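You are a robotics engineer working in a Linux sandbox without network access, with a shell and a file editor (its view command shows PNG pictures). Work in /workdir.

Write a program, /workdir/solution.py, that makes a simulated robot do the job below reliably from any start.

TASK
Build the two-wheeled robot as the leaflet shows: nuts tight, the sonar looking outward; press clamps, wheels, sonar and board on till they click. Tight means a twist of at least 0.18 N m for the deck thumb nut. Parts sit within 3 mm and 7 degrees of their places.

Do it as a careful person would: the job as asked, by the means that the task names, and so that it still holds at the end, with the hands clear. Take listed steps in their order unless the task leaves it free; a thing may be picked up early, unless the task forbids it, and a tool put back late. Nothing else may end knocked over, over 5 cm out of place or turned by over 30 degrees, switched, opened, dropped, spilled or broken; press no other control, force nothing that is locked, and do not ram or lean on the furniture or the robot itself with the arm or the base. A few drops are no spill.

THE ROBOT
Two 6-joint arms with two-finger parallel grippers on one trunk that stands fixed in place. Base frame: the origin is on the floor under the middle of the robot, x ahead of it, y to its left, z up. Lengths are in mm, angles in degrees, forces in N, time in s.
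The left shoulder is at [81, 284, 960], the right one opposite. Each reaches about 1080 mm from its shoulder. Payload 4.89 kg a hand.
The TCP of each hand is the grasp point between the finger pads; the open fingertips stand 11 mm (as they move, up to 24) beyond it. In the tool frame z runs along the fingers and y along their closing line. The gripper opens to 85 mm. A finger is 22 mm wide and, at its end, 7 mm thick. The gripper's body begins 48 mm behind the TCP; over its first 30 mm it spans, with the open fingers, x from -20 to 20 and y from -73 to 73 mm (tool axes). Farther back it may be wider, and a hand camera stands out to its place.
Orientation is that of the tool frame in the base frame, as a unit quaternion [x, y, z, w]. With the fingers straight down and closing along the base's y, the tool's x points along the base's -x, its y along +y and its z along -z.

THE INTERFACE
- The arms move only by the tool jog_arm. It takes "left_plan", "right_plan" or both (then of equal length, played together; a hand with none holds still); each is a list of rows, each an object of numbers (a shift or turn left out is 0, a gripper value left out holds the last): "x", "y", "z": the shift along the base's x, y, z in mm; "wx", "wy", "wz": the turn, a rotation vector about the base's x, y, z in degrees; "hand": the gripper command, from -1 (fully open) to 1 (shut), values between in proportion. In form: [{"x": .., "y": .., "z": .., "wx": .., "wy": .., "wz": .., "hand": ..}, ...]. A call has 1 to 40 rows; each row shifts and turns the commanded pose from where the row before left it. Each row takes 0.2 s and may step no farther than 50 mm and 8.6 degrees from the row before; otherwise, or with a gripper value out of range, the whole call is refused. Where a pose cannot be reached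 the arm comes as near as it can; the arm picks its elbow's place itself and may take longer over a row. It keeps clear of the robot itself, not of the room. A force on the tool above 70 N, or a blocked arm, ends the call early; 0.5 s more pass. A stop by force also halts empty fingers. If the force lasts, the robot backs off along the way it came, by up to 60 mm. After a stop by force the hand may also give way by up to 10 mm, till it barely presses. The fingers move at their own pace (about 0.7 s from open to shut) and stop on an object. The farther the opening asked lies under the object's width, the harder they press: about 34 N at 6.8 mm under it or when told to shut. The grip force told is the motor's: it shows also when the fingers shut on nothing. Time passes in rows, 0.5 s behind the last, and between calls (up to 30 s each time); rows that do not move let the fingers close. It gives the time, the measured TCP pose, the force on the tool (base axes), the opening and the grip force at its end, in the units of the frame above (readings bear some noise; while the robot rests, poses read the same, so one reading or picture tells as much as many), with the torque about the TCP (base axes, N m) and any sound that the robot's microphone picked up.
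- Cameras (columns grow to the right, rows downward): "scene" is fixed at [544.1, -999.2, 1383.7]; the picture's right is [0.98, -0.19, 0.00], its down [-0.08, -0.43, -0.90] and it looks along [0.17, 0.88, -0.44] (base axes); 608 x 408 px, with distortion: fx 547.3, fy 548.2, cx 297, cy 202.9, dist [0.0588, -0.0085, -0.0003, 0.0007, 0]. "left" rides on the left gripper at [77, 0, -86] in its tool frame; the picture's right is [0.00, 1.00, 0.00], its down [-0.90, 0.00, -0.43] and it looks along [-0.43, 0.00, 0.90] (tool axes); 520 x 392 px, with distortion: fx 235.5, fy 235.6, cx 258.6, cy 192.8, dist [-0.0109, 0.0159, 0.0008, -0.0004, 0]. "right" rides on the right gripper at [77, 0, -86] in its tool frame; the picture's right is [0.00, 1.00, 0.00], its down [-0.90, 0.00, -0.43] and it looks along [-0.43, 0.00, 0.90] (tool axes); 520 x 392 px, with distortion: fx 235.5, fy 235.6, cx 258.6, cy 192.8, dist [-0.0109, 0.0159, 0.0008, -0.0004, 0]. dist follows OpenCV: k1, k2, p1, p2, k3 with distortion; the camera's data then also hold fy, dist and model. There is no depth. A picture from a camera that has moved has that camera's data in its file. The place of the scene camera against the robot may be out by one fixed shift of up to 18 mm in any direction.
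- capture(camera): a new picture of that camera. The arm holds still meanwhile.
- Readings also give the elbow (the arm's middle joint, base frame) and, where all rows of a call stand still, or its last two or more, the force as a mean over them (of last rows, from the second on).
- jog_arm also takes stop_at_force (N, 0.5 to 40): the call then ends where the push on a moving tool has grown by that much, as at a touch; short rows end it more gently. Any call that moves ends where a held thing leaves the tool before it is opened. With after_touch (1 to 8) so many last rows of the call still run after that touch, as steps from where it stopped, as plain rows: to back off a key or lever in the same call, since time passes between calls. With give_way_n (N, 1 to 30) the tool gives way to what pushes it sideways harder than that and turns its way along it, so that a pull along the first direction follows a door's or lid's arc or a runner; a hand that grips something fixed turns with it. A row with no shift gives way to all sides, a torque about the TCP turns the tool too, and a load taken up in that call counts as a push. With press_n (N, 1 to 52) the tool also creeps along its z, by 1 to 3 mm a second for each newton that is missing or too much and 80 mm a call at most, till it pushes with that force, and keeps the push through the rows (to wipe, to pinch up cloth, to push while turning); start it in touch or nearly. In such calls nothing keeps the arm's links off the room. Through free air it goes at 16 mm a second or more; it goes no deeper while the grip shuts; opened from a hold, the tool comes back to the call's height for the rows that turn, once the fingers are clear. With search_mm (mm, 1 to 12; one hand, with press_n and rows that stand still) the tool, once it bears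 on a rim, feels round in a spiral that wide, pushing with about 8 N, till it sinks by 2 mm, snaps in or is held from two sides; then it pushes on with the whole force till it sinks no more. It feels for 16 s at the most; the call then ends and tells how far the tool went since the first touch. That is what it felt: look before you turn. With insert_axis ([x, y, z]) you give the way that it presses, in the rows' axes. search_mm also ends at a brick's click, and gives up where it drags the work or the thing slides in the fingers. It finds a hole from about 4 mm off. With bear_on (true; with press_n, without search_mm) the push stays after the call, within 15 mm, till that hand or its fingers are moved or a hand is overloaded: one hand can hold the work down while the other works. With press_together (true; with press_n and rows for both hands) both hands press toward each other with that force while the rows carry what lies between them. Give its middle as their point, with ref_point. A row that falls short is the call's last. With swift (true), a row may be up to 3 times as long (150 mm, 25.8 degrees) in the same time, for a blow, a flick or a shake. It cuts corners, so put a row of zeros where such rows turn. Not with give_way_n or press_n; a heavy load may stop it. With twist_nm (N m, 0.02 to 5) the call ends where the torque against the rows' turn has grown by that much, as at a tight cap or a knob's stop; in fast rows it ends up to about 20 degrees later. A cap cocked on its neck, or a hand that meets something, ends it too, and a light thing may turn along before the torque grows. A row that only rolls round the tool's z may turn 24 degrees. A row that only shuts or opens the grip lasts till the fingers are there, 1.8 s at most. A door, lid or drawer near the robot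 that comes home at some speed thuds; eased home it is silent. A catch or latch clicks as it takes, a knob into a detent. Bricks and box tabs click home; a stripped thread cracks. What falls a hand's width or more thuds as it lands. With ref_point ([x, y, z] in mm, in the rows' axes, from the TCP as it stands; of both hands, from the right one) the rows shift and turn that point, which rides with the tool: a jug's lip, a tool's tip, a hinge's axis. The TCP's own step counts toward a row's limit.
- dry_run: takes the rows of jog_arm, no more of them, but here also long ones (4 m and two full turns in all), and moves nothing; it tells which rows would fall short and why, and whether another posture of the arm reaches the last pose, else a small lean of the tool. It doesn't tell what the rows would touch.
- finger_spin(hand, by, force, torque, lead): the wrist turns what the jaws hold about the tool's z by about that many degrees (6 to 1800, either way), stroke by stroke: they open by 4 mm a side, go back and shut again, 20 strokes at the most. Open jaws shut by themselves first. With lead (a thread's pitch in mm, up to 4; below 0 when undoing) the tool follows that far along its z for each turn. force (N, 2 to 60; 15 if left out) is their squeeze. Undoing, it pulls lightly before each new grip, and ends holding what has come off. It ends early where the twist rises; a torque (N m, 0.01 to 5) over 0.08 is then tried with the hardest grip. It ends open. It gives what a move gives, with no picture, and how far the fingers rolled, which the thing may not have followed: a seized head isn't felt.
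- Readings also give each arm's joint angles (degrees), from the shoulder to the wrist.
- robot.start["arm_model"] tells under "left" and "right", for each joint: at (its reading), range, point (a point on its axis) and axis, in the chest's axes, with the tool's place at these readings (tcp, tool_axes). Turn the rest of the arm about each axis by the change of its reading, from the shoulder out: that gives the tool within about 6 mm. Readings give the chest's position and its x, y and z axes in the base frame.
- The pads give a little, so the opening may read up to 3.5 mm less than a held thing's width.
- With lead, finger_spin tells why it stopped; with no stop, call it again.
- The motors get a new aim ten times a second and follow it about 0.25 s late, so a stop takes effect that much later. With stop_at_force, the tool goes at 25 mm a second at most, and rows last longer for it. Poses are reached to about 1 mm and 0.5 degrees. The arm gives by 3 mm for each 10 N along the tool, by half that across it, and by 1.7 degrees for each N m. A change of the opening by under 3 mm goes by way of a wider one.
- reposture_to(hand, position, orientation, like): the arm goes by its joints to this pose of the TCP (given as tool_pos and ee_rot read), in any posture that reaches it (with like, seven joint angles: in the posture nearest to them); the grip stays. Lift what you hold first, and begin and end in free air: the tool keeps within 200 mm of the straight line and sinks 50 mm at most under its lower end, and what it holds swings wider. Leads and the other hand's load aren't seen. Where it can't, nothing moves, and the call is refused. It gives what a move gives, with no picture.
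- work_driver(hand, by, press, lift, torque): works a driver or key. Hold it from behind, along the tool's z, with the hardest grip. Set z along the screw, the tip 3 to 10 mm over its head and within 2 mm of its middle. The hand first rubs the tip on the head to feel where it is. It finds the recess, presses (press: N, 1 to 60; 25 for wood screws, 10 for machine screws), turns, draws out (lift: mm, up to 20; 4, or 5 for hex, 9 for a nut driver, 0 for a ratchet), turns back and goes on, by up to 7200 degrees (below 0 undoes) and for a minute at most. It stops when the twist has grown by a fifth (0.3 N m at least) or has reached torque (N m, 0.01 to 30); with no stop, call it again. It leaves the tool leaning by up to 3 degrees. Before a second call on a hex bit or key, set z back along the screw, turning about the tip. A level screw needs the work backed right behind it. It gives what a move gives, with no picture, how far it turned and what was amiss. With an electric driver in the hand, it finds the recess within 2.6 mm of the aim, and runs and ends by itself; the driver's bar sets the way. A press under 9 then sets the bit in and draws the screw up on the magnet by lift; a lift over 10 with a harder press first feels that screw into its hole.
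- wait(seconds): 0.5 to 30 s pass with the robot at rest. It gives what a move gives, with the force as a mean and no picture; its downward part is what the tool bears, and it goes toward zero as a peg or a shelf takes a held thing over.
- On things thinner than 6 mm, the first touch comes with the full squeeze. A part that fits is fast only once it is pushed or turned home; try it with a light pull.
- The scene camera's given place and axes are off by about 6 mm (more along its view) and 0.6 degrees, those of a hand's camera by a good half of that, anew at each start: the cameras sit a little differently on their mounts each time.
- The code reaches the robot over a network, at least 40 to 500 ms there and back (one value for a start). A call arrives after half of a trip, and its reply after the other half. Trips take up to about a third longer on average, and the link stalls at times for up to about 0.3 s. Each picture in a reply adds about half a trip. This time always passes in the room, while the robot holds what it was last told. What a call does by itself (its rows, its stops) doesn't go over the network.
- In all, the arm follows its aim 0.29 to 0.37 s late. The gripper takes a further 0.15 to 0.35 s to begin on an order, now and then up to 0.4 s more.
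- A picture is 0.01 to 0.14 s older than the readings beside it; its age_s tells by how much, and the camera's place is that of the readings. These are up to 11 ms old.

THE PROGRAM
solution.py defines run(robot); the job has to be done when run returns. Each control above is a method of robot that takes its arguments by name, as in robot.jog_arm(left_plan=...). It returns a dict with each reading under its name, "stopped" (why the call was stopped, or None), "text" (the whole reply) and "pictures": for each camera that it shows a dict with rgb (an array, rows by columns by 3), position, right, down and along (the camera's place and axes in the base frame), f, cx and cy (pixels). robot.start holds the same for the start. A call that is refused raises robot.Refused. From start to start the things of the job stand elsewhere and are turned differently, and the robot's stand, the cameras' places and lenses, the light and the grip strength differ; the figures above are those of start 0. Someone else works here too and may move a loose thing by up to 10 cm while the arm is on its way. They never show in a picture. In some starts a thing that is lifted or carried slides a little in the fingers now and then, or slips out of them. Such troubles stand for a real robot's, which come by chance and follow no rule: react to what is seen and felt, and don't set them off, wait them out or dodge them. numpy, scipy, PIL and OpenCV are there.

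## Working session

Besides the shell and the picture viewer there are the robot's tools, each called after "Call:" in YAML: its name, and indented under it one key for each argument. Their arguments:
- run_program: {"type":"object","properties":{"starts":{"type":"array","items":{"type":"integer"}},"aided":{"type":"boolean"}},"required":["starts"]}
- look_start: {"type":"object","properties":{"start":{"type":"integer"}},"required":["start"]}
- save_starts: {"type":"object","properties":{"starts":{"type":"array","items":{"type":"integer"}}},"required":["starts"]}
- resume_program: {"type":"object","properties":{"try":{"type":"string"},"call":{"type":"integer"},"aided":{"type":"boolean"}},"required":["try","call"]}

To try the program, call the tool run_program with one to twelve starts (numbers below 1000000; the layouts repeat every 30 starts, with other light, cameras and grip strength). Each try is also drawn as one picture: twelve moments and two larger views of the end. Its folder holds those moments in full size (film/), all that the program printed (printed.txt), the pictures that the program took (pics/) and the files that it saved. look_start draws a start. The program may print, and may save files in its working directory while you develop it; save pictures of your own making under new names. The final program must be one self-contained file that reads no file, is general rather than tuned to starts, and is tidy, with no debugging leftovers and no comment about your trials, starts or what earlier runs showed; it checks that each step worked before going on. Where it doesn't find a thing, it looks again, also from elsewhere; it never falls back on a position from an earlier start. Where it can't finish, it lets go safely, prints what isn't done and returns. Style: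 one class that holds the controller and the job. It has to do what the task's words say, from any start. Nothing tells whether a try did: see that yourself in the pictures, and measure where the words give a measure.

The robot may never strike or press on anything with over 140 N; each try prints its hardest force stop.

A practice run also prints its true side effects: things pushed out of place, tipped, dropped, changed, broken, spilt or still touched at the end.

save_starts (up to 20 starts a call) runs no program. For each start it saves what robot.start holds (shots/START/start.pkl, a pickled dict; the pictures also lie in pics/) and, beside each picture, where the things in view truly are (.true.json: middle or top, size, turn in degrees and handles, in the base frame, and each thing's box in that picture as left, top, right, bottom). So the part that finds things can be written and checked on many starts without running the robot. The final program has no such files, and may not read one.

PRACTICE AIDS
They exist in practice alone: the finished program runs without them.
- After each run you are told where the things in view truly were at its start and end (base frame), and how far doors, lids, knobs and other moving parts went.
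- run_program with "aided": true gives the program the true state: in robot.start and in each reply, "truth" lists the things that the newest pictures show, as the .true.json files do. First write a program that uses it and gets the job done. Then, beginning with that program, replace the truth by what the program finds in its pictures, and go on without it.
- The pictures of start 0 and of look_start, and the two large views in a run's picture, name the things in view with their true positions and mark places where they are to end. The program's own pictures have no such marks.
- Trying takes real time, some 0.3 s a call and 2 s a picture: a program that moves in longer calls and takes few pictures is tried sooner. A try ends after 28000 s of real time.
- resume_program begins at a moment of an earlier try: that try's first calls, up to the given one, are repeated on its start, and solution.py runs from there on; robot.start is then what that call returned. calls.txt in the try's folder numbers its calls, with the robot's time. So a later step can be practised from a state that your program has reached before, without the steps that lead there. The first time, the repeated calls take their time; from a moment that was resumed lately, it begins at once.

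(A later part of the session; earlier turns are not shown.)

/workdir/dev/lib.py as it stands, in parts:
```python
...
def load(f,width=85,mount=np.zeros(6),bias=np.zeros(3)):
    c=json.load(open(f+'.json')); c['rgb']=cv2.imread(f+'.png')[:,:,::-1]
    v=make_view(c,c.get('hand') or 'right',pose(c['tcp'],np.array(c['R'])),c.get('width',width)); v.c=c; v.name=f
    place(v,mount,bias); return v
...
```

```bash
cd /workdir; cat dev/base.py dev/xl.py dev/survey_script.py; for i in 3 5 6 7 8; do echo "#### x$i"; cat dev/x$i.py; done
```

```text
import numpy as np, cv2, pickle
from scipy.spatial.transform import Rotation as Rot

DOWN = np.array([[-1., 0, 0], [0, 1, 0], [0, 0, -1]])
def rz(a): return Rot.from_euler('z', a, degrees=True).as_matrix()
def ry(a): return Rot.from_euler('y', a, degrees=True).as_matrix()
def rx(a): return Rot.from_euler('x', a, degrees=True).as_matrix()
CAM = np.array([77., 0, -86]); ALONG = np.array([-0.4309, 0, 0.9024])

class Dev:
    def __init__(s, robot):
        s.r = robot; s.last = robot.start; s.st = dict(robot.start); s.n = 0
    def upd(s, r):
        s.last = r; s.st.update(r); return r
    def pos(s, h): return np.array(s.st[h + '_tool_pos'], float)
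    def rot(s, h): return Rot.from_quat(s.st[h + '_ee_rot']).as_matrix()
    def rows(s, p0, R0, p, R, step=45, ang=8, hand=None):
        d = np.array(p, float) - p0; w = np.degrees(Rot.from_matrix(R @ R0.T).as_rotvec())
        n = int(max(1, np.ceil(np.linalg.norm(d) / step), np.ceil(np.linalg.norm(w) / ang)))
        row = dict(zip(('x', 'y', 'z', 'wx', 'wy', 'wz'), map(float, np.r_[d, w] / n)))
        if hand is not None: row['hand'] = hand
        return [dict(row) for _ in range(n)]
    def go(s, h, p=None, R=None, hand=None, step=45, ang=8, **kw):
        p = s.pos(h) if p is None else p; R = s.rot(h) if R is None else R
        rows = s.rows(s.pos(h), s.rot(h), p, R, step, ang, hand)
        for i in range(0, len(rows), 40):
            r = s.upd(s.r.jog_arm(**{h + '_plan': rows[i:i + 40]}, **kw))
            if r['stopped']: print('STOP', r['stopped']); break
        return r
    def show(s, h, tag=''):
        e = Rot.from_matrix(s.rot(h) @ DOWN.T).as_euler('xyz', degrees=True)
        print(tag, 't', s.st['t'], h, s.pos(h), np.round(e, 1), 'F', s.st[h + '_ft_force'], 'T', s.st[h + '_wrist_torque'], 'w', s.st[h + '_width'], s.st[h + '_finger_force'], s.last.get('stopped'))
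    def snap(s, cam, name):
        r = s.r.capture(camera=cam); p = r['pictures'][cam]
        cv2.imwrite(name + '.png', np.ascontiguousarray(p['rgb'][:, :, ::-1]))
        d = {k: (np.array(v).tolist()) for k, v in p.items() if k != 'rgb'}
        if cam != 'scene': d['tcp'] = s.pos(cam).tolist(); d['R'] = s.rot(cam).tolist()
        if 'truth' in r: d['truth'] = r['truth']
        import json; json.dump(d, open(name + '.json', 'w'))
        return r
    def look(s, h, target, R, dist):
        cam = np.array(target, float) - R @ ALONG * dist
        return s.go(h, cam - R @ CAM, R)
    def yawtilt(s, h):
        R = s.rot(h); y = R[:, 1]
        yaw = np.degrees(np.arctan2(-y[0], y[1]))
        z = rz(-yaw) @ R[:, 2]
        return yaw, np.degrees(np.arctan2(z[0], -z[2]))
    def fly(s, h, p, yaw, tilt=0, hand=None, **kw):
        y0, t0 = s.yawtilt(h); p0 = s.pos(h); p = np.array(p, float)
        n = int(max(1, np.ceil(np.linalg.norm(p - p0) / 45), np.ceil(np.hypot(yaw - y0, tilt - t0) / 8)))
        rows = []; P, R = p0, s.rot(h)
        for i in range(1, n + 1):
            a = i / n; P1 = p0 + a * (p - p0); R1 = ori(y0 + a * (yaw - y0), t0 + a * (tilt - t0))
            rows += s.rows(P, R, P1, R1, 49, 8.5, hand); P, R = P1, R1
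        for i in range(0, len(rows), 40):
            r = s.upd(s.r.jog_arm(**{h + '_plan': rows[i:i + 40]}, **kw))
            if r['stopped']: print('STOP', r['stopped']); break
        return r
    def view(s, h, target, yaw, tilt, dist):
        R = ori(yaw, tilt)
        return s.fly(h, np.array(target, float) - R @ ALONG * dist - R @ CAM, yaw, tilt)
def ori(yaw, tilt=0): return rz(yaw) @ ry(-tilt) @ DOWN
def tip(w): return 11 + np.sqrt(57.5**2 - (w/2 - 5.7)**2) - 44
def hv(w): return float(np.clip(1 - w/42.5, -1, 1))
class X(Dev):
    def say(s, h, tag=''):
        r = s.last; e = Rot.from_matrix(s.rot(h) @ DOWN.T).as_euler('xyz', degrees=True)
        extra = {k: v for k, v in r.items() if not k.startswith(('left', 'right', 'chest', 'stopped')) and k not in ('t', 'text', 'pictures', 'truth', 'stopped', 'arm_model')}
        print(tag, 't%.0f' % s.st['t'], s.pos(h).tolist(), np.round(e, 1).tolist(), 'F', s.st[h + '_ft_force'], 'T', s.st[h + '_wrist_torque'], 'w', s.st[h + '_width'], s.st[h + '_finger_force'], (r.get('stopped') or '')[:60], extra or '')
    def jog(s, h, rows, **kw): return s.upd(s.r.jog_arm(**{h + '_plan': rows}, **kw))
    def to(s, h, p, yaw, tilt=0, w=None):
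        s.fly(h, p, yaw, tilt, None if w is None else hv(w))
        for _ in range(3):
            if np.linalg.norm(s.pos(h) - p) < .45: break
            s.go(h, p, ori(yaw, tilt))
    def grip(s, h, w=0): s.jog(h, [{'hand': hv(w)}])
    def up(s, h, z=900):
        p = s.pos(h); p[2] = z; s.go(h, p)
    def tr(s, cam, name, near=None, tag=None):
        s.n += 1
        r = s.snap(cam, tag or f'p{s.n:02d}{cam[0]}')
        L = [t for t in r['truth'] if name in t['name']]
        if near is not None: L.sort(key=lambda t: np.linalg.norm(np.array(t['centre'][:2]) - near[:2]))
        if L: print('   truth', name, L[0]['centre'], L[0]['yaw'], L[0]['tilt'], L[0]['foot_top_z'])
        else: print('   truth', name, 'not in view'); return None
        return L[0]
    def pick(s, h, xy, ztip, yaw, w, wo, tilt=0):
        z = ori(yaw, tilt)[:, 2]
        p = np.r_[xy[:2], ztip] - z * tip(w)
        s.to(h, np.r_[p[:2] - z[:2] * 40, 900], yaw, tilt, wo); s.to(h, p - z * 40, yaw, tilt); s.to(h, p, yaw, tilt); s.say(h, 'at'); s.grip(h); s.say(h, 'grip')
        g = s.pos(h); s.up(h); return g
    def down(s, h, d, f, step=2., v=(0, 0, -1), **kw):
        n = int(np.ceil(d / step)); v = np.array(v) * d / n
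        s.jog(h, [dict(x=float(v[0]), y=float(v[1]), z=float(v[2]))] * n, stop_at_force=f, **kw); s.say(h, f'down{f}')
    def park(s, h):
        s.up(h, 930); s.fly(h, [560, 330 if h == 'left' else -430, 930], 0, 0)
    def watch(s, h, c, yaw, tilt=25, d=190): s.up(h, 930); s.view(h, c, yaw, tilt, d)
def tail(d):
    t = ' / '.join(l for l in d.last['text'].split('\n') if not l.startswith(('left', 'right', 'chest', 't:', 'stopped in row')))[:500]
    if t: print('   |', t)
def insert(d, h, p, yaw, rim, tilt=0, f=3, pat=((0,0),(0,1),(0,-1),(1,0),(-1,0),(1,1),(-1,-1),(1,-1),(-1,1))):
    p = np.array(p, float)
    d.to(h, np.r_[p[:2], max(880, d.pos(h)[2])], yaw, tilt); d.to(h, p + [0, 0, rim + 12], yaw, tilt)
    for o in pat:
        d.to(h, p + [o[0], o[1], rim + 2], yaw, tilt); d.down(h, rim + 5, f)
        if d.pos(h)[2] < p[2] + min(2.5, rim - 1): return True
        d.go(h, d.pos(h) + [0, 0, 3])
    print('INSERT FAILED')
def snap_in(d, h, v=(0, 0, -1), n=8):
    for i in range(n):
        if 'heard' in d.last: return True
        d.jog(h, [dict(zip('xyz', map(float, v))), {}, {}]); d.say(h, 'step')
import numpy as np, cv2, pickle
from scipy.spatial.transform import Rotation as Rot

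DOWN = np.array([[-1., 0, 0], [0, 1, 0], [0, 0, -1]])
def rz(a): return Rot.from_euler('z', a, degrees=True).as_matrix()
def ry(a): return Rot.from_euler('y', a, degrees=True).as_matrix()
def rx(a): return Rot.from_euler('x', a, degrees=True).as_matrix()
CAM = np.array([77., 0, -86]); ALONG = np.array([-0.4309, 0, 0.9024])

class Dev:
    def __init__(s, robot):
        s.r = robot; s.last = robot.start; s.st = dict(robot.start); s.n = 0
    def upd(s, r):
        s.last = r; s.st.update(r); return r
    def pos(s, h): return np.array(s.st[h + '_tool_pos'], float)
    def rot(s, h): return Rot.from_quat(s.st[h + '_ee_rot']).as_matrix()
    def rows(s, p0, R0, p, R, step=45, ang=8, hand=None):
        d = np.array(p, float) - p0; w = np.degrees(Rot.from_matrix(R @ R0.T).as_rotvec())
        n = int(max(1, np.ceil(np.linalg.norm(d) / step), np.ceil(np.linalg.norm(w) / ang)))
        row = dict(zip(('x', 'y', 'z', 'wx', 'wy', 'wz'), map(float, np.r_[d, w] / n)))
        if hand is not None: row['hand'] = hand
        return [dict(row) for _ in range(n)]
    def go(s, h, p=None, R=None, hand=None, step=45, ang=8, **kw):
        p = s.pos(h) if p is None else p; R = s.rot(h) if R is None else R
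        rows = s.rows(s.pos(h), s.rot(h), p, R, step, ang, hand)
        for i in range(0, len(rows), 40):
            r = s.upd(s.r.jog_arm(**{h + '_plan': rows[i:i + 40]}, **kw))
            if r['stopped']: print('STOP', r['stopped']); break
        return r
    def show(s, h, tag=''):
        e = Rot.from_matrix(s.rot(h) @ DOWN.T).as_euler('xyz', degrees=True)
        print(tag, 't', s.st['t'], h, s.pos(h), np.round(e, 1), 'F', s.st[h + '_ft_force'], 'T', s.st[h + '_wrist_torque'], 'w', s.st[h + '_width'], s.st[h + '_finger_force'], s.last.get('stopped'))
    def snap(s, cam, name):
        r = s.r.capture(camera=cam); p = r['pictures'][cam]
        cv2.imwrite(name + '.png', np.ascontiguousarray(p['rgb'][:, :, ::-1]))
        d = {k: (np.array(v).tolist()) for k, v in p.items() if k != 'rgb'}
        if cam != 'scene': d['tcp'] = s.pos(cam).tolist(); d['R'] = s.rot(cam).tolist()
        if 'truth' in r: d['truth'] = r['truth']
        import json; json.dump(d, open(name + '.json', 'w'))
        return r
    def look(s, h, target, R, dist):
        cam = np.array(target, float) - R @ ALONG * dist
        return s.go(h, cam - R @ CAM, R)
    def yawtilt(s, h):
        R = s.rot(h); y = R[:, 1]
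        yaw = np.degrees(np.arctan2(-y[0], y[1]))
        z = rz(-yaw) @ R[:, 2]
        return yaw, np.degrees(np.arctan2(z[0], -z[2]))
    def fly(s, h, p, yaw, tilt=0, hand=None, **kw):
        y0, t0 = s.yawtilt(h); p0 = s.pos(h); p = np.array(p, float)
        n = int(max(1, np.ceil(np.linalg.norm(p - p0) / 45), np.ceil(np.hypot(yaw - y0, tilt - t0) / 8)))
        rows = []; P, R = p0, s.rot(h)
        for i in range(1, n + 1):
            a = i / n; P1 = p0 + a * (p - p0); R1 = ori(y0 + a * (yaw - y0), t0 + a * (tilt - t0))
            rows += s.rows(P, R, P1, R1, 49, 8.5, hand); P, R = P1, R1
        for i in range(0, len(rows), 40):
            r = s.upd(s.r.jog_arm(**{h + '_plan': rows[i:i + 40]}, **kw))
            if r['stopped']: print('STOP', r['stopped']); break
        return r
    def view(s, h, target, yaw, tilt, dist):
        R = ori(yaw, tilt)
        return s.fly(h, np.array(target, float) - R @ ALONG * dist - R @ CAM, yaw, tilt)
def ori(yaw, tilt=0): return rz(yaw) @ ry(-tilt) @ DOWN

def both(d, goals):
    plans = {}; st = {h: (d.pos(h), *d.yawtilt(h)) for h in goals}
    n = int(max(max(np.linalg.norm(np.array(g[0]) - st[h][0]) / 45, np.hypot(g[1] - st[h][1], g[2] - st[h][2]) / 8) for h, g in goals.items())) + 1
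    for h, (p, yaw, tilt) in goals.items():
        p0, y0, t0 = st[h]; P, R = p0, d.rot(h); rows = []
        for i in range(1, n + 1):
            a = i / n; P1 = p0 + a * (np.array(p) - p0); R1 = ori(y0 + a * (yaw - y0), t0 + a * (tilt - t0))
            rows += d.rows(P, R, P1, R1, 49.9, 8.59); P, R = P1, R1
        plans[h + '_plan'] = rows + [{}]
    r = d.upd(d.r.jog_arm(**plans))
    for h, g in goals.items():
        if np.linalg.norm(d.pos(h) - g[0]) > 4: print('short', h, g, r['stopped'], d.pos(h))

def run(robot):
    d = Dev(robot)
    for i, (l, r) in enumerate(((([560, 130, 950], 0, 0), ([560, -400, 950], 0, 0)), (([800, 130, 950], 0, 8), ([800, -400, 950], 0, 8)),
                                (([800, 380, 950], 0, 8), ([800, -140, 950], 0, 8)), (([560, 380, 950], 0, 0), ([560, -140, 950], 0, 0)))):
        both(d, {'left': l, 'right': r})
        d.snap('left', f'sl{i}'); d.snap('right', f'sr{i}')
    c = [t for t in robot.start['truth'] if 'chassis' in t['name']][0]['centre']
    for h, o, s in (('right', 'left', -1), ('left', 'right', 1)):
        both(d, {o: ([520, -s * 420, 950], 0, 0), h: ([620, s * 100, 950], 0, 0)})
        for i, (yaw, tilt, dx, dy) in enumerate(((-s * 95, 5, -10, 0), (0, 30, 20, 0), (s * 80, -5, -30, -s * 20))):
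            both(d, {h: ([min(c[0] + dx, 800), c[1] + dy, 850], yaw, tilt)})
            d.snap(h, f'c{h[0]}{i}')
        both(d, {h: ([600, s * 250, 950], 0, 0)})
#### x3
def run(robot):
    d = X(robot); C = np.array([664., -83.5, 740]); h = 'right'
    d.go(h, d.pos(h) + [0, -.7, 0]); d.down(h, 18, 4)
    d.grip(h, 30); d.up(h, 850); d.tr(h, 'chassis')
    for sgn, near, o in ((1, [547, -73], [.5, 1]), (-1, [810, -142], [.5, -.5])):
        d.fly(h, [near[0], near[1], 900], 0, 0)
        t = d.tr(h, 'clamp', np.array(near)); m = np.array(t['centre']); yaw = t['yaw'] % 180
        yaw = yaw - 180 if yaw > 120 else yaw
        g = d.pick(h, m, 762, yaw, 28, 42); d.tr(h, 'clamp', d.pos(h))
        p = np.r_[C[:2] + [0, sgn * 26] + o, g[2] + 12]
        d.to(h, np.r_[p[:2], 880], 90); d.to(h, p + [0, 0, 26], 90); d.tr(h, 'clamp', d.pos(h))
        d.down(h, 22, 3); 
        for i in range(7):
            d.jog(h, [{'z': -1}, {}, {}]); d.say(h, 'step')
            if 'heard' in d.last: break
        d.tr(h, 'clamp', d.pos(h))
        d.grip(h, 36); d.up(h, 850); d.tr(h, 'clamp', d.pos(h)); t = d.tr(h, 'chassis')
    C[:2] = t['centre'][:2]
    d.fly(h, [625, -375, 900], 90, 0); t = d.tr(h, 'wheel', d.pos(h)); m = np.array(t['centre'])
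    g = d.pick(h, m, 762, 90, 52, 70); d.tr(h, 'wheel', d.pos(h))
    p = np.r_[C[:2] + [0, -58], g[2] - 4]
    d.to(h, np.r_[p[:2] + [0, -14], 880], 90); d.to(h, p + [0, -14, .5], 90); d.tr(h, 'wheel', d.pos(h)); 
    d.watch('left', C + [0, -60, 26], 0, 40, 200); d.tr('left', 'chassis')
#### x5
def run(robot):
    d = X(robot); C = np.array([664., -83, 740]); d.park('right')
    for h, sgn, near in (('left', 1, [625, 98]), ('right', -1, [625, -258])):
        d.fly(h, [near[0], near[1], 900], 0, 0)
        t = d.tr(h, 'motor', np.array(near)); m = np.array(t['centre']); yaw = t['yaw'] + 90
        g = d.pick(h, m + rz(yaw) @ [0, sgn, 0] * 3, m[2] - 1, yaw - sgn * 90, 20, 36)
        insert(d, h, C + [0, sgn * 35, 26 + g[2] - m[2]], -sgn * 90, 8)
        d.grip(h, 30); d.up(h, 850); C[:2] = d.tr(h, 'chassis')['centre'][:2]
        if h == 'left': d.park(h)
    for sgn, near in ((1, [547, -73]), (-1, [810, -142])):
        d.fly(h, [near[0], near[1], 900], 0, 0)
        t = d.tr(h, 'clamp', np.array(near)); m = np.array(t['centre']); yaw = t['yaw'] % 180
        yaw = yaw - 180 if yaw > 120 else yaw
        g = d.pick(h, m, 762, yaw, 28, 42)
        insert(d, h, np.r_[C[:2] + [0, sgn * 26], g[2] + 12], 90, 24); snap_in(d, h)
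        d.grip(h, 36); d.up(h, 850); C[:2] = d.tr(h, 'chassis')['centre'][:2]
    d.fly(h, [625, -375, 900], 90, 0); t = d.tr(h, 'wheel', d.pos(h)); m = np.array(t['centre'])
    g = d.pick(h, m, 762, 90, 52, 70); d.tr(h, 'wheel', d.pos(h))
    p = np.r_[C[:2] + [0, -58], g[2] - 4]
    d.to(h, np.r_[p[:2] + [0, -14], 880], 90); d.to(h, p + [0, -14, .5], 90); d.tr(h, 'wheel', d.pos(h))
    d.to(h, p + [0, -12, 0], 90)
    for i in range(9):
        d.jog(h, [{'y': 2}, {}, {}]); d.say(h, 'step'); d.tr(h, 'chassis')
        if 'heard' in d.last: break
    d.tr(h, 'wheel', d.pos(h))
#### x6
def run(robot):
    d = X(robot); d.upd(robot.wait(seconds=.5)); C = np.array([664., -76, 740]); h = 'left'
    C[:2] = d.tr('right', 'chassis')['centre'][:2]
    yaw, tilt = -90, 28
    z = ori(yaw, tilt)[:, 2]; print(z)
    p = C + [0, 29, 31] - z * tip(28)
    d.to(h, p - z * 120, yaw, tilt, 44); d.to(h, p - z * 30, yaw, tilt); d.to(h, p, yaw, tilt); d.say(h); d.grip(h); d.say(h); d.tr(h, 'chassis'); d.tr('scene', 'chassis')
    h = 'right'
    for i in range(12):
        d.jog(h, [{'y': 1}, {}, {}]); d.say(h, 'step')
        if 'heard' in d.last: break
    d.tr(h, 'wheel', d.pos(h)); d.tr(h, 'chassis')
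    d.grip(h, 66); d.up(h); d.grip('left', 44); d.go('left', d.pos('left') - z * 80); d.tr(h, 'wheel', d.pos(h)); d.tr('left', 'chassis')
#### x7
def run(robot):
    d = X(robot); C = np.array([729.2, -118.5, 740]); h = 'right'; d.park('left')
    def seat(X, Y=0, Z=0): return C + [-X, -Y, Z]
    def again(): 
        t = d.tr(h, 'chassis')
        if np.linalg.norm(C[:2] - t['centre'][:2]) > 1.2: C[:2] = t['centre'][:2]
    def find(name, near):
        d.fly(h, [near[0], near[1], 900], 0, 0); d.fly(h, [near[0], near[1], 830], 0, 0); t = d.tr(h, name, d.pos(h)); return np.array(t['centre']), t['yaw']
    m, _ = find('sonar', [530, -318]); m = m + [-6, 0, 5.7]
    z = ori(0, 40)[:, 2]
    d.pick(h, m + z * 4.5, m[2] + z[2] * 4.5, 0, 46, 62, 40); d.tr(h, 'sonar')
    d.fly(h, [640, -200, 920], 0, -50); d.tr(h, 'sonar'); z = ori(0, -50)[:, 2]
    insert(d, h, seat(68 - 1.5, 0, 35.5) + z * (4.5 - tip(46)), 0, 10, -50); d.tr(h, 'sonar'); snap_in(d, h); d.tr(h, 'sonar')
    d.grip(h, 60); d.go(h, d.pos(h) + [10, 0, 60]); d.up(h); d.fly(h, [700, -118, 900], 0, 0); d.tr(h, 'sonar'); again()
    for h, near, Xs in (('right', [588, -461], -64), ('left', [774, 314], 36)):
        m, _ = find('pillar', near); g = d.pick(h, m, m[2] + 2, 0, 16, 36); d.tr(h, 'pillar', d.pos(h))
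        insert(d, h, seat(Xs, 0, 28 + g[2] - m[2]), 0, 48); d.tr(h, 'pillar', d.pos(h)); d.grip(h, 30); d.up(h); again(); d.park(h)
    h = 'right'
    m, yaw = find('top deck', [563, -44]); g = d.pick(h, m, 746, yaw - 90, 38.5, 54); d.tr(h, 'top deck')
    insert(d, h, seat(-14, 0, 50 + g[2] - m[2]), 0, 16); d.tr(h, 'top deck'); d.grip(h, 52); d.up(h); again()
    for h, near, Xs in (('right', [739, -437], -64), ('left', [594, 175], 36)):
        m, _ = find('nut', near); g = d.pick(h, m, m[2] - 3, 0, 25.6, 40); d.tr(h, 'nut', d.pos(h))
        p = seat(Xs, 0, 67 + g[2] - m[2]); d.to(h, np.r_[p[:2], 900], 0); d.to(h, p + [0, 0, 3], 0); d.down(h, 16, 3); d.tr(h, 'nut', d.pos(h))
        for i in range(3):
            d.upd(robot.finger_spin(hand=h, by=720, lead=1, torque=0.25)); d.say(h, 'spin'); d.tr(h, 'nut', d.pos(h)); d.tr(h, 'chassis')
        d.up(h); again(); d.park(h)
    h = 'right'
    m, yaw = find('board', [900, -387]); g = d.pick(h, m, 751, yaw + 90, 18, 32); d.tr(h, 'board')
    insert(d, h, seat(-14, 0, 49 + 9.5 + g[2] - m[2]), 0, 7); d.tr(h, 'board'); snap_in(d, h); d.tr(h, 'board'); d.grip(h, 30); d.up(h); again(); d.park(h)
#### x8
def run(robot):
    d = X(robot); C = np.array([729.2, -118.5, 740]); h = 'right'; d.park('left')
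    def seat(X, Y=0, Z=0): return C + [-X, -Y, Z]
    def again(): 
        t = d.tr(h, 'chassis')
        if np.linalg.norm(C[:2] - t['centre'][:2]) > 1.2: C[:2] = t['centre'][:2]
    def find(name, near):
        d.fly(h, [near[0], near[1], 900], 0, 0); t = d.tr(h, name, d.pos(h)); near = t['centre']; d.fly(h, [near[0], near[1], 830], 0, 0); t = d.tr(h, name, d.pos(h)); return np.array(t['centre']), t['yaw']
    m, _ = find('sonar', [530, -318]); m = m + [-6, 0, 5.7]
    z = ori(0, 40)[:, 2]
    d.pick(h, m + z * 4.5, m[2] + z[2] * 4.5, 0, 46, 62, 40); d.tr(h, 'sonar')
    d.fly(h, [640, -200, 920], 0, -50); t = d.tr(h, 'sonar'); off = d.pos(h) - t['centre']; z = ori(0, -50)[:, 2]
    insert(d, h, seat(68.2 + 4.2, 0, 16 + 17.5) + off, 0, 7, -50, 6); d.tr(h, 'sonar'); snap_in(d, h); d.tr(h, 'sonar')
    d.grip(h, 60); d.go(h, d.pos(h) + [10, 0, 60]); d.up(h); d.fly(h, [700, -118, 900], 0, 0); d.tr(h, 'sonar'); again()
    d.to(h, seat(67, 0, 85), 0, 0, 0); d.down(h, 20, 3); snap_in(d, h, n=10); d.tr(h, 'sonar'); d.up(h); d.grip(h, 60)
    for h, near, Xs in (('right', [588, -461], -64), ('left', [774, 314], 36)):
        m, _ = find('pillar', near); g = d.pick(h, m, m[2] + 2, 0, 16, 36)
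        insert(d, h, seat(Xs, 0, 28 + g[2] - m[2]), 0, 48); d.grip(h, 30); d.up(h); again(); d.park(h)
    h = 'right'
    m, yaw = find('top deck', [563, -44]); g = d.pick(h, m, 746, yaw - 90, 38.5, 54)
    insert(d, h, seat(-14, 0, 50 + g[2] - m[2]), 0, 16); d.tr(h, 'top deck'); d.grip(h, 52); d.up(h); again()
    for h, o, sg, near, Xs in (('right', 'left', 1, [739, -437], -64), ('left', 'right', -1, [594, 175], 36)):
        m, _ = find('nut', near); g = d.pick(h, m, m[2] - 3, 90, 25.6, 40); d.tr(h, 'nut', d.pos(h)); d.park(h)
        z = ori(-sg * 90, 42)[:, 2]; p = C + [0, sg * 46, 21] - z * tip(27)
        d.to(o, p - z * 130, -sg * 90, 42, 44); d.to(o, p - z * 30, -sg * 90, 42); d.to(o, p, -sg * 90, 42); d.grip(o); d.say(o, 'hold')
        p = seat(Xs, 0, 67 + g[2] - m[2]); d.to(h, np.r_[p[:2] - [0, sg * 60], 900], sg * 45); d.to(h, p + [0, 0, 3], sg * 45); d.down(h, 16, 3); d.tr(h, 'nut', d.pos(h))
        for i in range(7):
            d.upd(robot.finger_spin(hand=h, by=360, lead=2, torque=0.25)); d.say(h, 'spin'); d.tr(h, 'nut', d.pos(h))
            if d.last['stopped']: print(d.last['text']); break
        d.up(h); again(); d.park(h); d.grip(o, 44); d.go(o, d.pos(o) - z * 100); d.park(o)
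    h = 'right'
    m, yaw = find('board', [900, -387]); g = d.pick(h, m, 751, yaw + 90, 18, 32); d.tr(h, 'board')
    insert(d, h, seat(-14, 0, 49 + 9.5 + g[2] - m[2]), 0, 7); d.tr(h, 'board'); snap_in(d, h); d.tr(h, 'board'); d.grip(h, 30); d.up(h); again(); d.park(h)
```

```bash
cd /workdir; ls shots | tr '\n' ' '; ls shots/0 shots/0/pics; python -c "
import json,glob
for f in sorted(glob.glob('shots/0/pics/*scene*.true.json')):
    d=json.load(open(f)); 
    for t in (d if isinstance(d,list) else d.get('things',d)): print(t)
"; ls runs; ls runs/009_start1020 | head -80 | tr '\n' ' '
```

```text
0 1 10 11 12 121 124 13 14 15 151 154 16 17 18 181 184 19 2 20 21 211 214 22 23 24 241 244 25 26 27 271 274 28 29 3 301 304 31 34 4 5 6 61 64 7 8 9 91 94 shots/0:
pics
start.pkl

shots/0/pics:
000_left.json
000_left.png
000_left.true.json
000_right.json
000_right.png
000_right.true.json
000_scene.json
000_scene.png
000_scene.true.json
{'name': 'robot chassis', 'centre': [830.0, 98.0, 770.0], 'size': [98.0, 158.0, 60.0], 'yaw': -74.0, 'tilt': 0, 'foot_top_z': [740.0, 800.0], 'box': [286, 213, 359, 255]}
{'name': 'drive motor', 'centre': [725.0, 248.0, 754.0], 'size': [20.0, 20.0, 57.0], 'yaw': -92.0, 'tilt': 90, 'foot_top_z': [744.0, 764.0], 'box': [265, 206, 275, 221]}
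{'name': 'deck pillar', 'centre': [636.0, 279.0, 756.0], 'size': [16.0, 16.0, 32.0], 'yaw': -103.0, 'tilt': 0, 'foot_top_z': [740.0, 772.0], 'box': [231, 203, 237, 216]}
{'name': 'drive motor', 'centre': [736.0, -126.0, 754.0], 'size': [20.0, 20.0, 57.0], 'yaw': -89.0, 'tilt': 90, 'foot_top_z': [744.0, 764.0], 'box': [297, 283, 311, 304]}
{'name': 'deck pillar', 'centre': [830.0, -162.0, 760.0], 'size': [16.0, 16.0, 32.0], 'yaw': -138.0, 'tilt': 0, 'foot_top_z': [744.0, 776.0], 'box': [351, 289, 360, 307]}
{'name': 'battery pack', 'centre': [694.0, 61.0, 750.0], 'size': [50.0, 30.0, 20.0], 'yaw': 169.0, 'tilt': 0, 'foot_top_z': [740.0, 760.0], 'box': [257, 245, 280, 258]}
{'name': 'top deck', 'centre': [835.0, 423.0, 755.0], 'size': [54.0, 128.0, 12.0], 'yaw': 161.0, 'tilt': 8, 'foot_top_z': [739.0, 770.0], 'box': [286, 176, 309, 190]}
{'name': 'motor clamp', 'centre': [633.0, 195.0, 754.0], 'size': [22.0, 28.0, 29.0], 'yaw': 140.0, 'tilt': 0, 'foot_top_z': [740.0, 769.0], 'box': [229, 217, 244, 234]}
{'name': 'motor clamp', 'centre': [629.0, -164.0, 754.0], 'size': [22.0, 28.0, 29.0], 'yaw': -113.0, 'tilt': 0, 'foot_top_z': [740.0, 769.0], 'box': [244, 304, 262, 324]}
{'name': 'drive wheel', 'centre': [725.0, 365.0, 770.0], 'size': [52.0, 52.0, 16.0], 'yaw': 71.0, 'tilt': 90, 'foot_top_z': [744.0, 796.0], 'box': [253, 179, 273, 197]}
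{'name': 'drive wheel', 'centre': [734.0, -243.0, 770.0], 'size': [52.0, 52.0, 16.0], 'yaw': 68.0, 'tilt': 90, 'foot_top_z': [744.0, 796.0], 'box': [302, 312, 332, 340]}
{'name': 'deck thumb nut', 'centre': [695.0, 426.0, 747.0], 'size': [26.0, 26.0, 14.0], 'yaw': -143.0, 'tilt': 0, 'foot_top_z': [740.0, 754.0], 'box': [245, 183, 254, 190]}
{'name': 'deck thumb nut', 'centre': [665.0, 5.0, 747.0], 'size': [26.0, 26.0, 14.0], 'yaw': 107.0, 'tilt': 0, 'foot_top_z': [740.0, 754.0], 'box': [254, 261, 266, 272]}
{'name': 'control board', 'centre': [895.0, -241.0, 753.0], 'size': [42.0, 50.0, 19.0], 'yaw': -10.0, 'tilt': 0, 'foot_top_z': [744.0, 763.0], 'box': [388, 313, 416, 333]}
{'name': 'sonar head', 'centre': [694.0, -163.0, 751.0], 'size': [46.0, 14.0, 35.0], 'yaw': 87.0, 'tilt': 90, 'foot_top_z': [744.0, 758.0], 'box': [277, 300, 298, 320]}
{'name': 'second robot tray', 'centre': [800.0, -174.0, 747.0], 'size': [220.0, 250.0, 14.0], 'yaw': -91.0, 'tilt': 0, 'foot_top_z': [740.0, 754.0], 'box': [271, 270, 424, 358]}
002_start1
004_start1
005_start4
007_start271
008_start271
009_start1020
009_start1021
009_start1022
009_start1023
009_start1024
009_start1025
009_start1026
009_start1027
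009_start1028
009_start1029
010_start1026
011_start1026
012_start1026
013_start1026
014_start1026
015_start1026
016_start1026
017_start1021
018_start1021
calls.txt cl0.json cl0.png cl1.json cl1.png cl2.json cl2.png cr0.json cr0.png cr1.json cr1.png cr2.json cr2.png film film.png pics printed.txt sl0.json sl0.png sl1.json sl1.png sl2.json sl2.png sl3.json sl3.png solution.py sr0.json sr0.png sr1.json sr1.png sr2.json sr2.png sr3.json sr3.png 
```

View /workdir/start0/pics/000_scene.png

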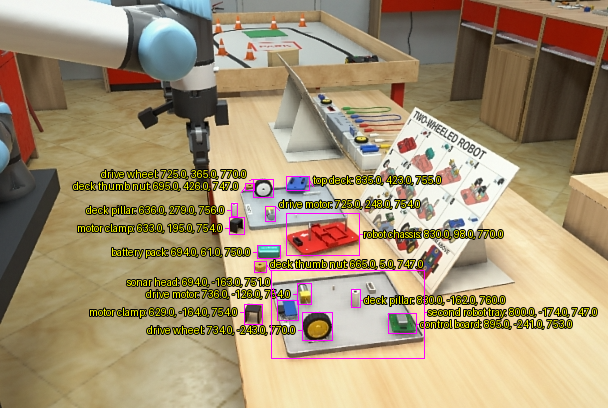

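```bash
cd /workdir; cat > dev/lay.py <<'E'
import json,glob,collections
D=collections.defaultdict(list)
for s in range(30):
    th={}
    for f in glob.glob(f'shots/{s}/pics/*.true.json'):
        d=json.load(open(f))
        for t in (d if isinstance(d,list) else d.get('things',d)): th[(t['name'],tuple(t['centre']))]=t
    for t in th.values(): D[t['name']].append((s,*[int(c) for c in t['centre'][:2]],int(t['centre'][2]-740),int(t['yaw']),int(t['tilt'])))
for k,v in D.items():
    print(k,len(v)); print(' '.join('%d:%d,%d,%d/%d/%d'%x for x in v))
E
python dev/lay.py
```

```text
robot chassis 30
0:830,98,30/-74/0 1:729,-119,30/-90/0 2:678,25,30/-80/0 3:739,58,30/-87/0 4:683,-76,30/-90/0 5:870,20,30/-90/0 6:664,-83,30/90/0 7:748,45,30/-95/0 8:547,43,30/69/0 9:812,-72,30/158/0 10:879,18,30/90/0 11:831,32,30/-6/0 12:842,20,30/-64/0 13:812,-133,30/-93/0 14:838,58,30/-89/0 15:806,-108,30/79/0 16:768,65,30/-130/0 17:720,-130,30/-90/0 18:800,-79,30/-96/0 19:842,55,30/-85/0 20:826,-54,30/-84/0 21:765,-28,30/-88/0 22:865,-58,30/104/0 23:863,7,30/-100/0 24:822,71,30/89/0 25:834,-58,30/-72/0 26:762,-51,30/-84/0 27:823,-8,30/8/0 28:741,-40,30/-90/0 29:660,-32,30/146/0
drive motor 60
0:725,248,14/-92/90 0:736,-126,14/-89/90 1:625,98,14/-96/90 1:625,-258,14/-87/90 2:575,198,14/-90/90 2:556,-169,14/-90/90 3:725,248,14/-91/90 3:725,-108,14/-88/90 4:575,99,14/-91/90 4:575,-258,14/-87/90 5:775,198,14/-93/90 5:775,-158,14/-87/90 6:625,98,14/-93/90 6:625,-258,14/-88/90 7:619,215,14/-92/90 7:615,-158,14/-86/90 8:594,277,14/-88/90 8:593,-111,14/-87/90 9:675,98,14/-93/90 9:675,-258,14/-89/90 10:775,198,14/-91/90 10:786,-155,14/-88/90 11:663,197,14/-90/90 11:693,-140,14/-83/90 12:725,198,14/-90/90 12:725,-159,14/-87/90 13:725,48,14/-91/90 13:725,-308,14/-88/90 14:725,198,14/-92/90 14:725,-158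,14/-88/90 15:725,98,14/-95/90 15:744,-262,14/-87/90 16:687,250,14/-92/90 16:675,-108,14/-87/90 17:637,59,14/-86/90 17:617,-323,14/-72/90 18:675,98,14/-90/90 18:693,-258,14/-87/90 19:775,198,14/-92/90 19:775,-158,14/-87/90 20:725,148,14/-91/90 20:731,-205,14/-87/90 21:725,149,14/-91/90 21:725,-208,14/-87/90 22:775,148,14/-90/90 22:775,-208,14/-88/90 23:775,198,14/-89/90 23:775,-158,14/-87/90 24:725,198,14/-92/90 24:725,-158,14/-91/90 25:725,148,14/-91/90 25:728,-215,14/-87/90 26:684,193,14/-90/90 26:675,-209,14/-87/90 27:687,163,14/-91/90 27:675,-208,14/-88/90 28:630,91,14/-94/90 28:617,-273,14/-75/90 29:625,148,14/-91/90 29:631,-214,14/-87/90
deck pillar 60
0:636,279,16/-103/0 0:830,-162,20/-138/0 1:774,314,16/65/0 1:588,-461,16/126/0 2:530,379,16/125/0 2:817,-275,16/-105/0 3:1003,339,16/54/0 3:697,-304,16/51/0 4:682,269,16/-57/0 4:500,-229,16/109/0 5:978,220,16/-179/0 5:932,-223,20/-67/0 6:697,186,20/-112/0 6:541,-432,16/82/0 7:682,-46,16/37/0 7:619,23,16/122/0 8:495,156,16/-115/0 8:545,-68,20/123/0 9:652,-140,16/-2/0 9:579,-64,16/100/0 10:828,443,16/-33/0 10:688,-259,16/44/0 11:670,261,20/64/0 11:625,-193,16/14/0 12:653,312,16/-132/0 12:734,-398,16/116/0 13:686,-44,16/-32/0 13:765,-454,20/-179/0 14:634,-85,16/13/0 14:724,-25,16/104/0 15:922,-141,16/-49/0 15:715,-316,20/-170/0 16:833,300,20/-129/0 16:697,-172,20/27/0 17:669,73,20/-156/0 17:561,-178,16/-118/0 18:778,105,20/-141/0 18:578,-59,16/128/0 19:754,265,20/-107/0 19:975,-51,16/23/0 20:706,333,16/141/0 20:889,49,16/70/0 21:654,245,16/-127/0 21:745,54,16/161/0 22:717,-91,16/20/0 22:954,-222,20/42/0 23:979,54,16/113/0 23:736,-164,20/-128/0 24:698,28,16/-30/0 24:630,20,16/116/0 25:696,19,16/-72/0 25:625,-213,16/-177/0 26:651,165,20/141/0 26:623,2,16/-152/0 27:664,67,16/53/0 27:633,-229,20/-42/0 28:557,-144,16/7/0 28:647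,-147,16/5/0 29:584,136,20/79/0 29:793,60,16/170/0
battery pack 30
0:694,61,10/169/0 1:528,171,10/88/0 2:664,165,14/25/0 3:821,156,10/-21/0 4:580,16,10/-179/0 5:740,-41,10/141/0 6:675,117,14/85/0 7:707,217,14/57/0 8:707,101,10/-34/0 9:932,155,10/-171/0 10:785,382,10/-13/0 11:752,166,14/-104/0 12:634,235,10/22/0 13:876,131,14/7/0 14:630,222,10/68/0 15:651,-14,10/-6/0 16:630,76,10/80/0 17:581,-124,10/15/0 18:645,-25,10/127/0 19:816,382,10/-157/0 20:860,386,10/-148/0 21:839,69,10/-1/0 22:684,213,10/-45/0 23:823,423,10/118/0 24:881,-33,10/-161/0 25:650,-6,10/104/0 26:819,163,14/1/0 27:754,249,14/-164/0 28:535,216,10/-105/0 29:725,214,14/-39/0
top deck 30
0:835,423,15/161/8 1:563,-44,6/48/0 2:824,268,12/79/5 3:860,315,18/0/0 4:692,54,18/76/4 5:821,420,6/-42/0 6:720,293,13/6/6 7:819,320,16/8/16 8:743,386,18/107/1 9:754,281,14/-176/7 10:929,303,18/-15/1 11:777,339,16/-56/6 12:905,298,17/72/2 13:634,190,11/-13/12 14:815,277,15/21/7 15:647,123,14/19/11 16:873,394,17/60/0 17:795,190,18/-91/1 18:841,248,17/162/1 19:884,259,14/98/9 20:883,243,18/-147/1 21:878,262,18/-64/1 22:947,303,17/-63/0 23:976,315,15/-127/9 24:900,338,17/-175/1 25:920,293,16/116/9 26:803,232,17/-82/13 27:680,389,6/9/0 28:772,204,18/-178/1 29:742,327,14/160/7
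motor clamp 60
0:633,195,14/140/0 0:629,-164,14/-113/0 1:684,205,18/-134/0 1:700,-375,18/130/0 2:740,188,18/85/0 2:633,-170,18/109/0 3:735,456,14/120/0 3:631,-35,14/143/0 4:484,221,14/77/0 4:639,-166,14/131/0 5:976,36,14/11/0 5:888,-320,16/14/9 6:810,-142,14/-105/0 6:547,-73,14/-4/0 7:574,173,18/3/0 7:726,-354,14/139/0 8:741,248,18/-85/0 8:592,-317,14/47/0 9:718,179,18/-174/0 9:679,-189,16/3/9 10:703,128,14/10/0 10:885,-337,14/-122/0 11:605,429,14/32/0 11:782,-354,14/143/0 12:671,86,14/168/0 12:684,-3,14/13/0 13:779,1,18/83/0 13:683,-310,18/-16/0 14:636,160,14/-159/0 14:677,-53,14/27/0 15:761,315,14/5/0 15:648,-66,14/-54/0 16:591,313,14/-160/0 16:866,-195,16/-83/9 17:818,-40,14/79/0 17:771,-196,11/-147/90 18:762,11,14/101/0 18:645,-88,14/-100/0 19:707,-24,14/-67/0 19:793,-337,14/-13/0 20:780,60,14/-111/0 20:816,-145,16/12/9 21:891,-72,14/115/0 21:638,46,14/81/0 22:947,118,18/93/0 22:749,-282,18/-80/0 23:770,107,14/-105/0 23:1070,-266,14/67/0 24:766,156,18/-46/0 24:776,-16,14/175/0 25:655,328,14/61/0 25:629,-277,14/152/0 26:786,44,14/127/0 26:878,-265,14/0/0 27:742,140,18/14/0 27:780,-357,16/2/9 28:567,138,16/118/9 28:764,-151,14/127/0 29:864,203,14/-168/0 29:688,-318,18/-4/0
drive wheel 60
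0:725,365,30/71/90 0:734,-243,30/68/90 1:625,215,30/72/90 1:625,-375,30/69/90 2:575,315,30/69/90 2:551,-285,30/67/90 3:725,365,30/70/90 3:725,-225,30/69/90 4:575,215,30/70/90 4:575,-375,30/69/90 5:775,315,30/71/90 5:775,-275,30/69/90 6:625,215,30/71/90 6:625,-375,30/69/90 7:624,332,30/67/90 7:618,-275,30/70/90 8:590,393,30/72/90 8:593,-227,30/68/90 9:675,215,30/71/90 9:675,-375,30/69/90 10:775,315,30/70/90 10:785,-271,30/69/90 11:662,313,30/72/90 11:695,-256,30/69/90 12:725,315,30/70/90 12:725,-275,30/69/90 13:725,165,30/70/90 13:725,-425,30/69/90 14:725,315,30/71/90 14:725,-275,30/69/90 15:725,215,30/71/90 15:743,-379,30/68/90 16:685,367,30/72/90 16:675,-225,30/69/90 17:628,175,30/75/90 17:641,-437,30/80/90 18:675,215,30/70/90 18:694,-374,30/69/90 19:775,315,30/70/90 19:775,-275,30/68/90 20:725,265,30/70/90 20:732,-322,30/69/90 21:725,265,30/70/90 21:725,-325,30/69/90 22:775,265,30/70/90 22:775,-325,30/69/90 23:775,315,30/69/90 23:775,-275,30/69/90 24:725,315,30/70/90 24:725,-275,30/70/90 25:725,265,30/70/90 25:730,-332,30/70/90 26:683,309,30/69/90 26:675,-325,30/69/90 27:684,280,30/72/90 27:675,-325,30/69/90 28:629,208,30/71/90 28:641,-387,30/81/90 29:625,265,30/70/90 29:630,-331,30/68/90
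deck thumb nut 60
0:695,426,7/-143/0 0:665,5,7/107/0 1:594,175,11/90/0 1:739,-437,7/-155/0 2:553,80,7/73/0 2:496,23,7/8/0 3:898,123,7/91/0 3:822,-83,11/83/0 4:646,344,7/-166/0 4:519,-15,7/131/0 5:706,364,7/-54/0 5:817,-226,11/175/0 6:529,64,7/-144/0 6:632,-480,7/-172/0 7:564,104,7/-141/0 7:549,32,7/-118/0 8:493,387,7/53/0 8:488,-134,7/46/0 9:654,305,7/-57/0 9:776,-345,11/61/0 10:692,360,7/106/0 10:734,-46,7/76/0 11:944,303,7/-26/0 11:651,-117,11/91/0 12:707,403,7/-56/0 12:968,-272,7/172/0 13:775,-50,7/85/0 13:632,-206,7/62/0 14:632,8,7/-176/0 14:827,-111,11/111/0 15:762,22,7/-90/0 15:799,-227,11/165/0 16:645,318,11/-122/0 16:580,-202,7/-100/0 17:552,95,7/-18/0 17:611,-403,11/-165/0 18:734,151,11/-11/0 18:770,-441,7/-76/0 19:729,396,7/166/0 19:688,24,7/86/0 20:650,113,7/-110/0 20:629,-345,7/-58/0 21:738,356,7/137/0 21:663,-381,7/160/0 22:787,57,7/-143/0 22:846,-216,11/-89/0 23:880,157,11/79/0 23:825,-339,7/90/0 24:752,274,11/-118/0 24:898,-170,11/157/0 25:771,120,11/29/0 25:830,-293,11/-83/0 26:684,67,7/-84/0 26:600,-270,7/-109/0 27:595,261,7/-106/0 27:671,-17,7/-67/0 28:586,83,11/130/0 28:912,-354,7/82/0 29:525,159,7/115/0 29:530,-244,7/87/0
control board 30
0:895,-241,13/-10/0 1:923,-387,9/-6/0 2:707,-273,13/-111/0 3:819,-362,9/116/0 4:656,-465,9/-8/0 5:780,-345,11/-44/4 6:814,-321,13/12/3 7:755,-273,13/-17/0 8:687,-74,13/104/0 9:817,-504,9/58/0 10:712,52,9/153/0 11:799,-259,13/154/0 12:826,-324,12/84/10 13:907,-441,13/-169/7 14:836,-399,9/139/0 15:638,-138,9/135/0 16:584,1,9/92/0 17:618,-475,13/103/2 18:763,-235,15/178/6 19:777,-92,12/96/9 20:670,-42,9/160/0 21:958,-296,9/91/0 22:967,-341,12/160/8 23:723,-67,9/-81/0 24:854,-100,13/-88/2 25:694,-105,9/89/0 26:626,-63,9/-124/0 27:860,-254,13/-8/3 28:629,-505,9/-129/0 29:662,-377,12/-101/7
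sonar head 30
0:694,-163,11/87/90 1:534,-318,7/-90/90 2:694,-73,7/2/90 3:917,-291,7/-148/90 4:642,-369,11/112/90 5:706,-391,7/-77/90 6:568,-242,15/-120/84 7:595,-378,7/-162/90 8:766,7,7/-101/90 9:848,-294,11/-65/90 10:827,-398,7/37/90 11:695,-5,7/115/90 12:640,-202,7/-141/90 13:887,-226,7/179/90 14:737,-88,9/177/99 15:635,-235,7/-69/90 16:755,-64,11/179/90 17:738,-350,11/-155/90 18:591,-386,7/-113/90 19:723,-399,7/54/90 20:819,-270,11/-180/90 21:637,-70,7/154/90 22:689,-14,7/-134/90 23:740,41,7/98/90 24:676,88,7/-145/90 25:662,-382,9/-47/97 26:662,-386,7/80/90 27:712,-471,7/-69/90 28:557,-405,7/-11/90 29:878,-338,7/39/90
second robot tray 22
0:800,-174,7/-91/0 1:690,-305,7/-90/0 2:619,-218,7/-92/0 3:790,-155,7/-90/0 4:640,-305,7/-90/0 5:840,-205,7/-90/0 6:690,-305,7/-90/0 7:681,-203,7/-89/0 11:759,-185,7/-89/0 12:790,-205,7/-90/0 14:790,-205,7/-90/0 16:740,-155,7/-90/0 18:758,-303,7/-89/0 20:796,-251,7/-89/0 21:790,-255,7/-90/0 22:840,-255,7/-90/0 24:790,-205,7/-90/0 25:794,-261,7/-89/0 26:740,-255,7/-90/0 27:740,-255,7/-90/0 28:690,-305,7/-78/0 29:695,-261,7/-90/0
first robot tray 8
8:657,325,7/-88/0 9:740,145,7/-90/0 10:840,245,7/-90/0 13:790,95,7/-90/0 15:790,145,7/-90/0 17:698,110,7/-85/0 19:840,245,7/-90/0 23:840,245,7/-90/0
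```

```bash
cd /workdir; python dev/mont.py pics/m.png 4 0.75 runs/009_start1023/s[lr]?.png runs/009_start1023/c[lr][01].png; cat dev/mont.py; cat runs/009_start1023/sl0.json | head -c 900
```

```text
import sys,cv2,numpy as np
# usage: mont.py out cols scale files...
out,cols,sc=sys.argv[1],int(sys.argv[2]),float(sys.argv[3])
ims=[]
for f in sys.argv[4:]:
    crop=None
    if '@' in f:
        f,c=f.split('@'); crop=[int(v) for v in c.split(',')]
    import glob; f=glob.glob(f)[0]; im=cv2.imread(f)
    if crop: im=im[crop[1]:crop[3],crop[0]:crop[2]]
    im=cv2.resize(im,None,fx=sc,fy=sc,interpolation=cv2.INTER_CUBIC if sc>1 else cv2.INTER_AREA)
    cv2.putText(im,f[-28:],(3,12),0,0.4,(255,0,255),1)
    ims.append(im)
h=max(i.shape[0] for i in ims);w=max(i.shape[1] for i in ims)
rows=(len(ims)+cols-1)//cols
M=np.zeros((rows*h,cols*w,3),np.uint8)
for k,i in enumerate(ims):
    M[k//cols*h:k//cols*h+i.shape[0],k%cols*w:k%cols*w+i.shape[1]]=i
cv2.imwrite(out,M)
{"position": [481.5, 128.6, 1035.1], "right": [0.0001, 1.0, 0.0006], "down": [0.9025, -0.0003, 0.4308], "along": [0.4308, 0.0005, -0.9025], "f": 235.5, "cx": 258.6, "cy": 192.8, "fy": 235.6, "dist": [-0.0109, 0.0159, 0.0008, -0.0004, 0.0], "model": "radial", "age_s": 0.045, "tcp": [558.0, 128.7, 948.9], "R": [[-1.0, 0.0, 0.0], [0.0, 1.0, 0.0], [0.0, 0.0, -1.0]], "truth": [{"name": "robot chassis", "centre": [739.0, 58.0, 770.0], "size": [98.0, 158.0, 60.0], "yaw": -87.0, "tilt": 0, "foot_top_z": [740.0, 800.0]}, {"name": "drive motor", "centre": [725.0, 248.0, 754.0], "size": [20.0, 20.0, 57.0], "yaw": -91.0, "tilt": 90, "foot_top_z": [744.0, 764.0]}, {"name": "deck pillar", "centre": [1003.0, 339.0, 756.0], "size": [16.0, 16.0, 32.0], "yaw": 54.0, "tilt": 0, "foot_top_z": [740.0, 772.0]}, {"name": "drive motor", "centre":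 [725.0, -108.0, 754.0], "size": [20.0, 20.0, 57.0], "yaw": -88.0,
```

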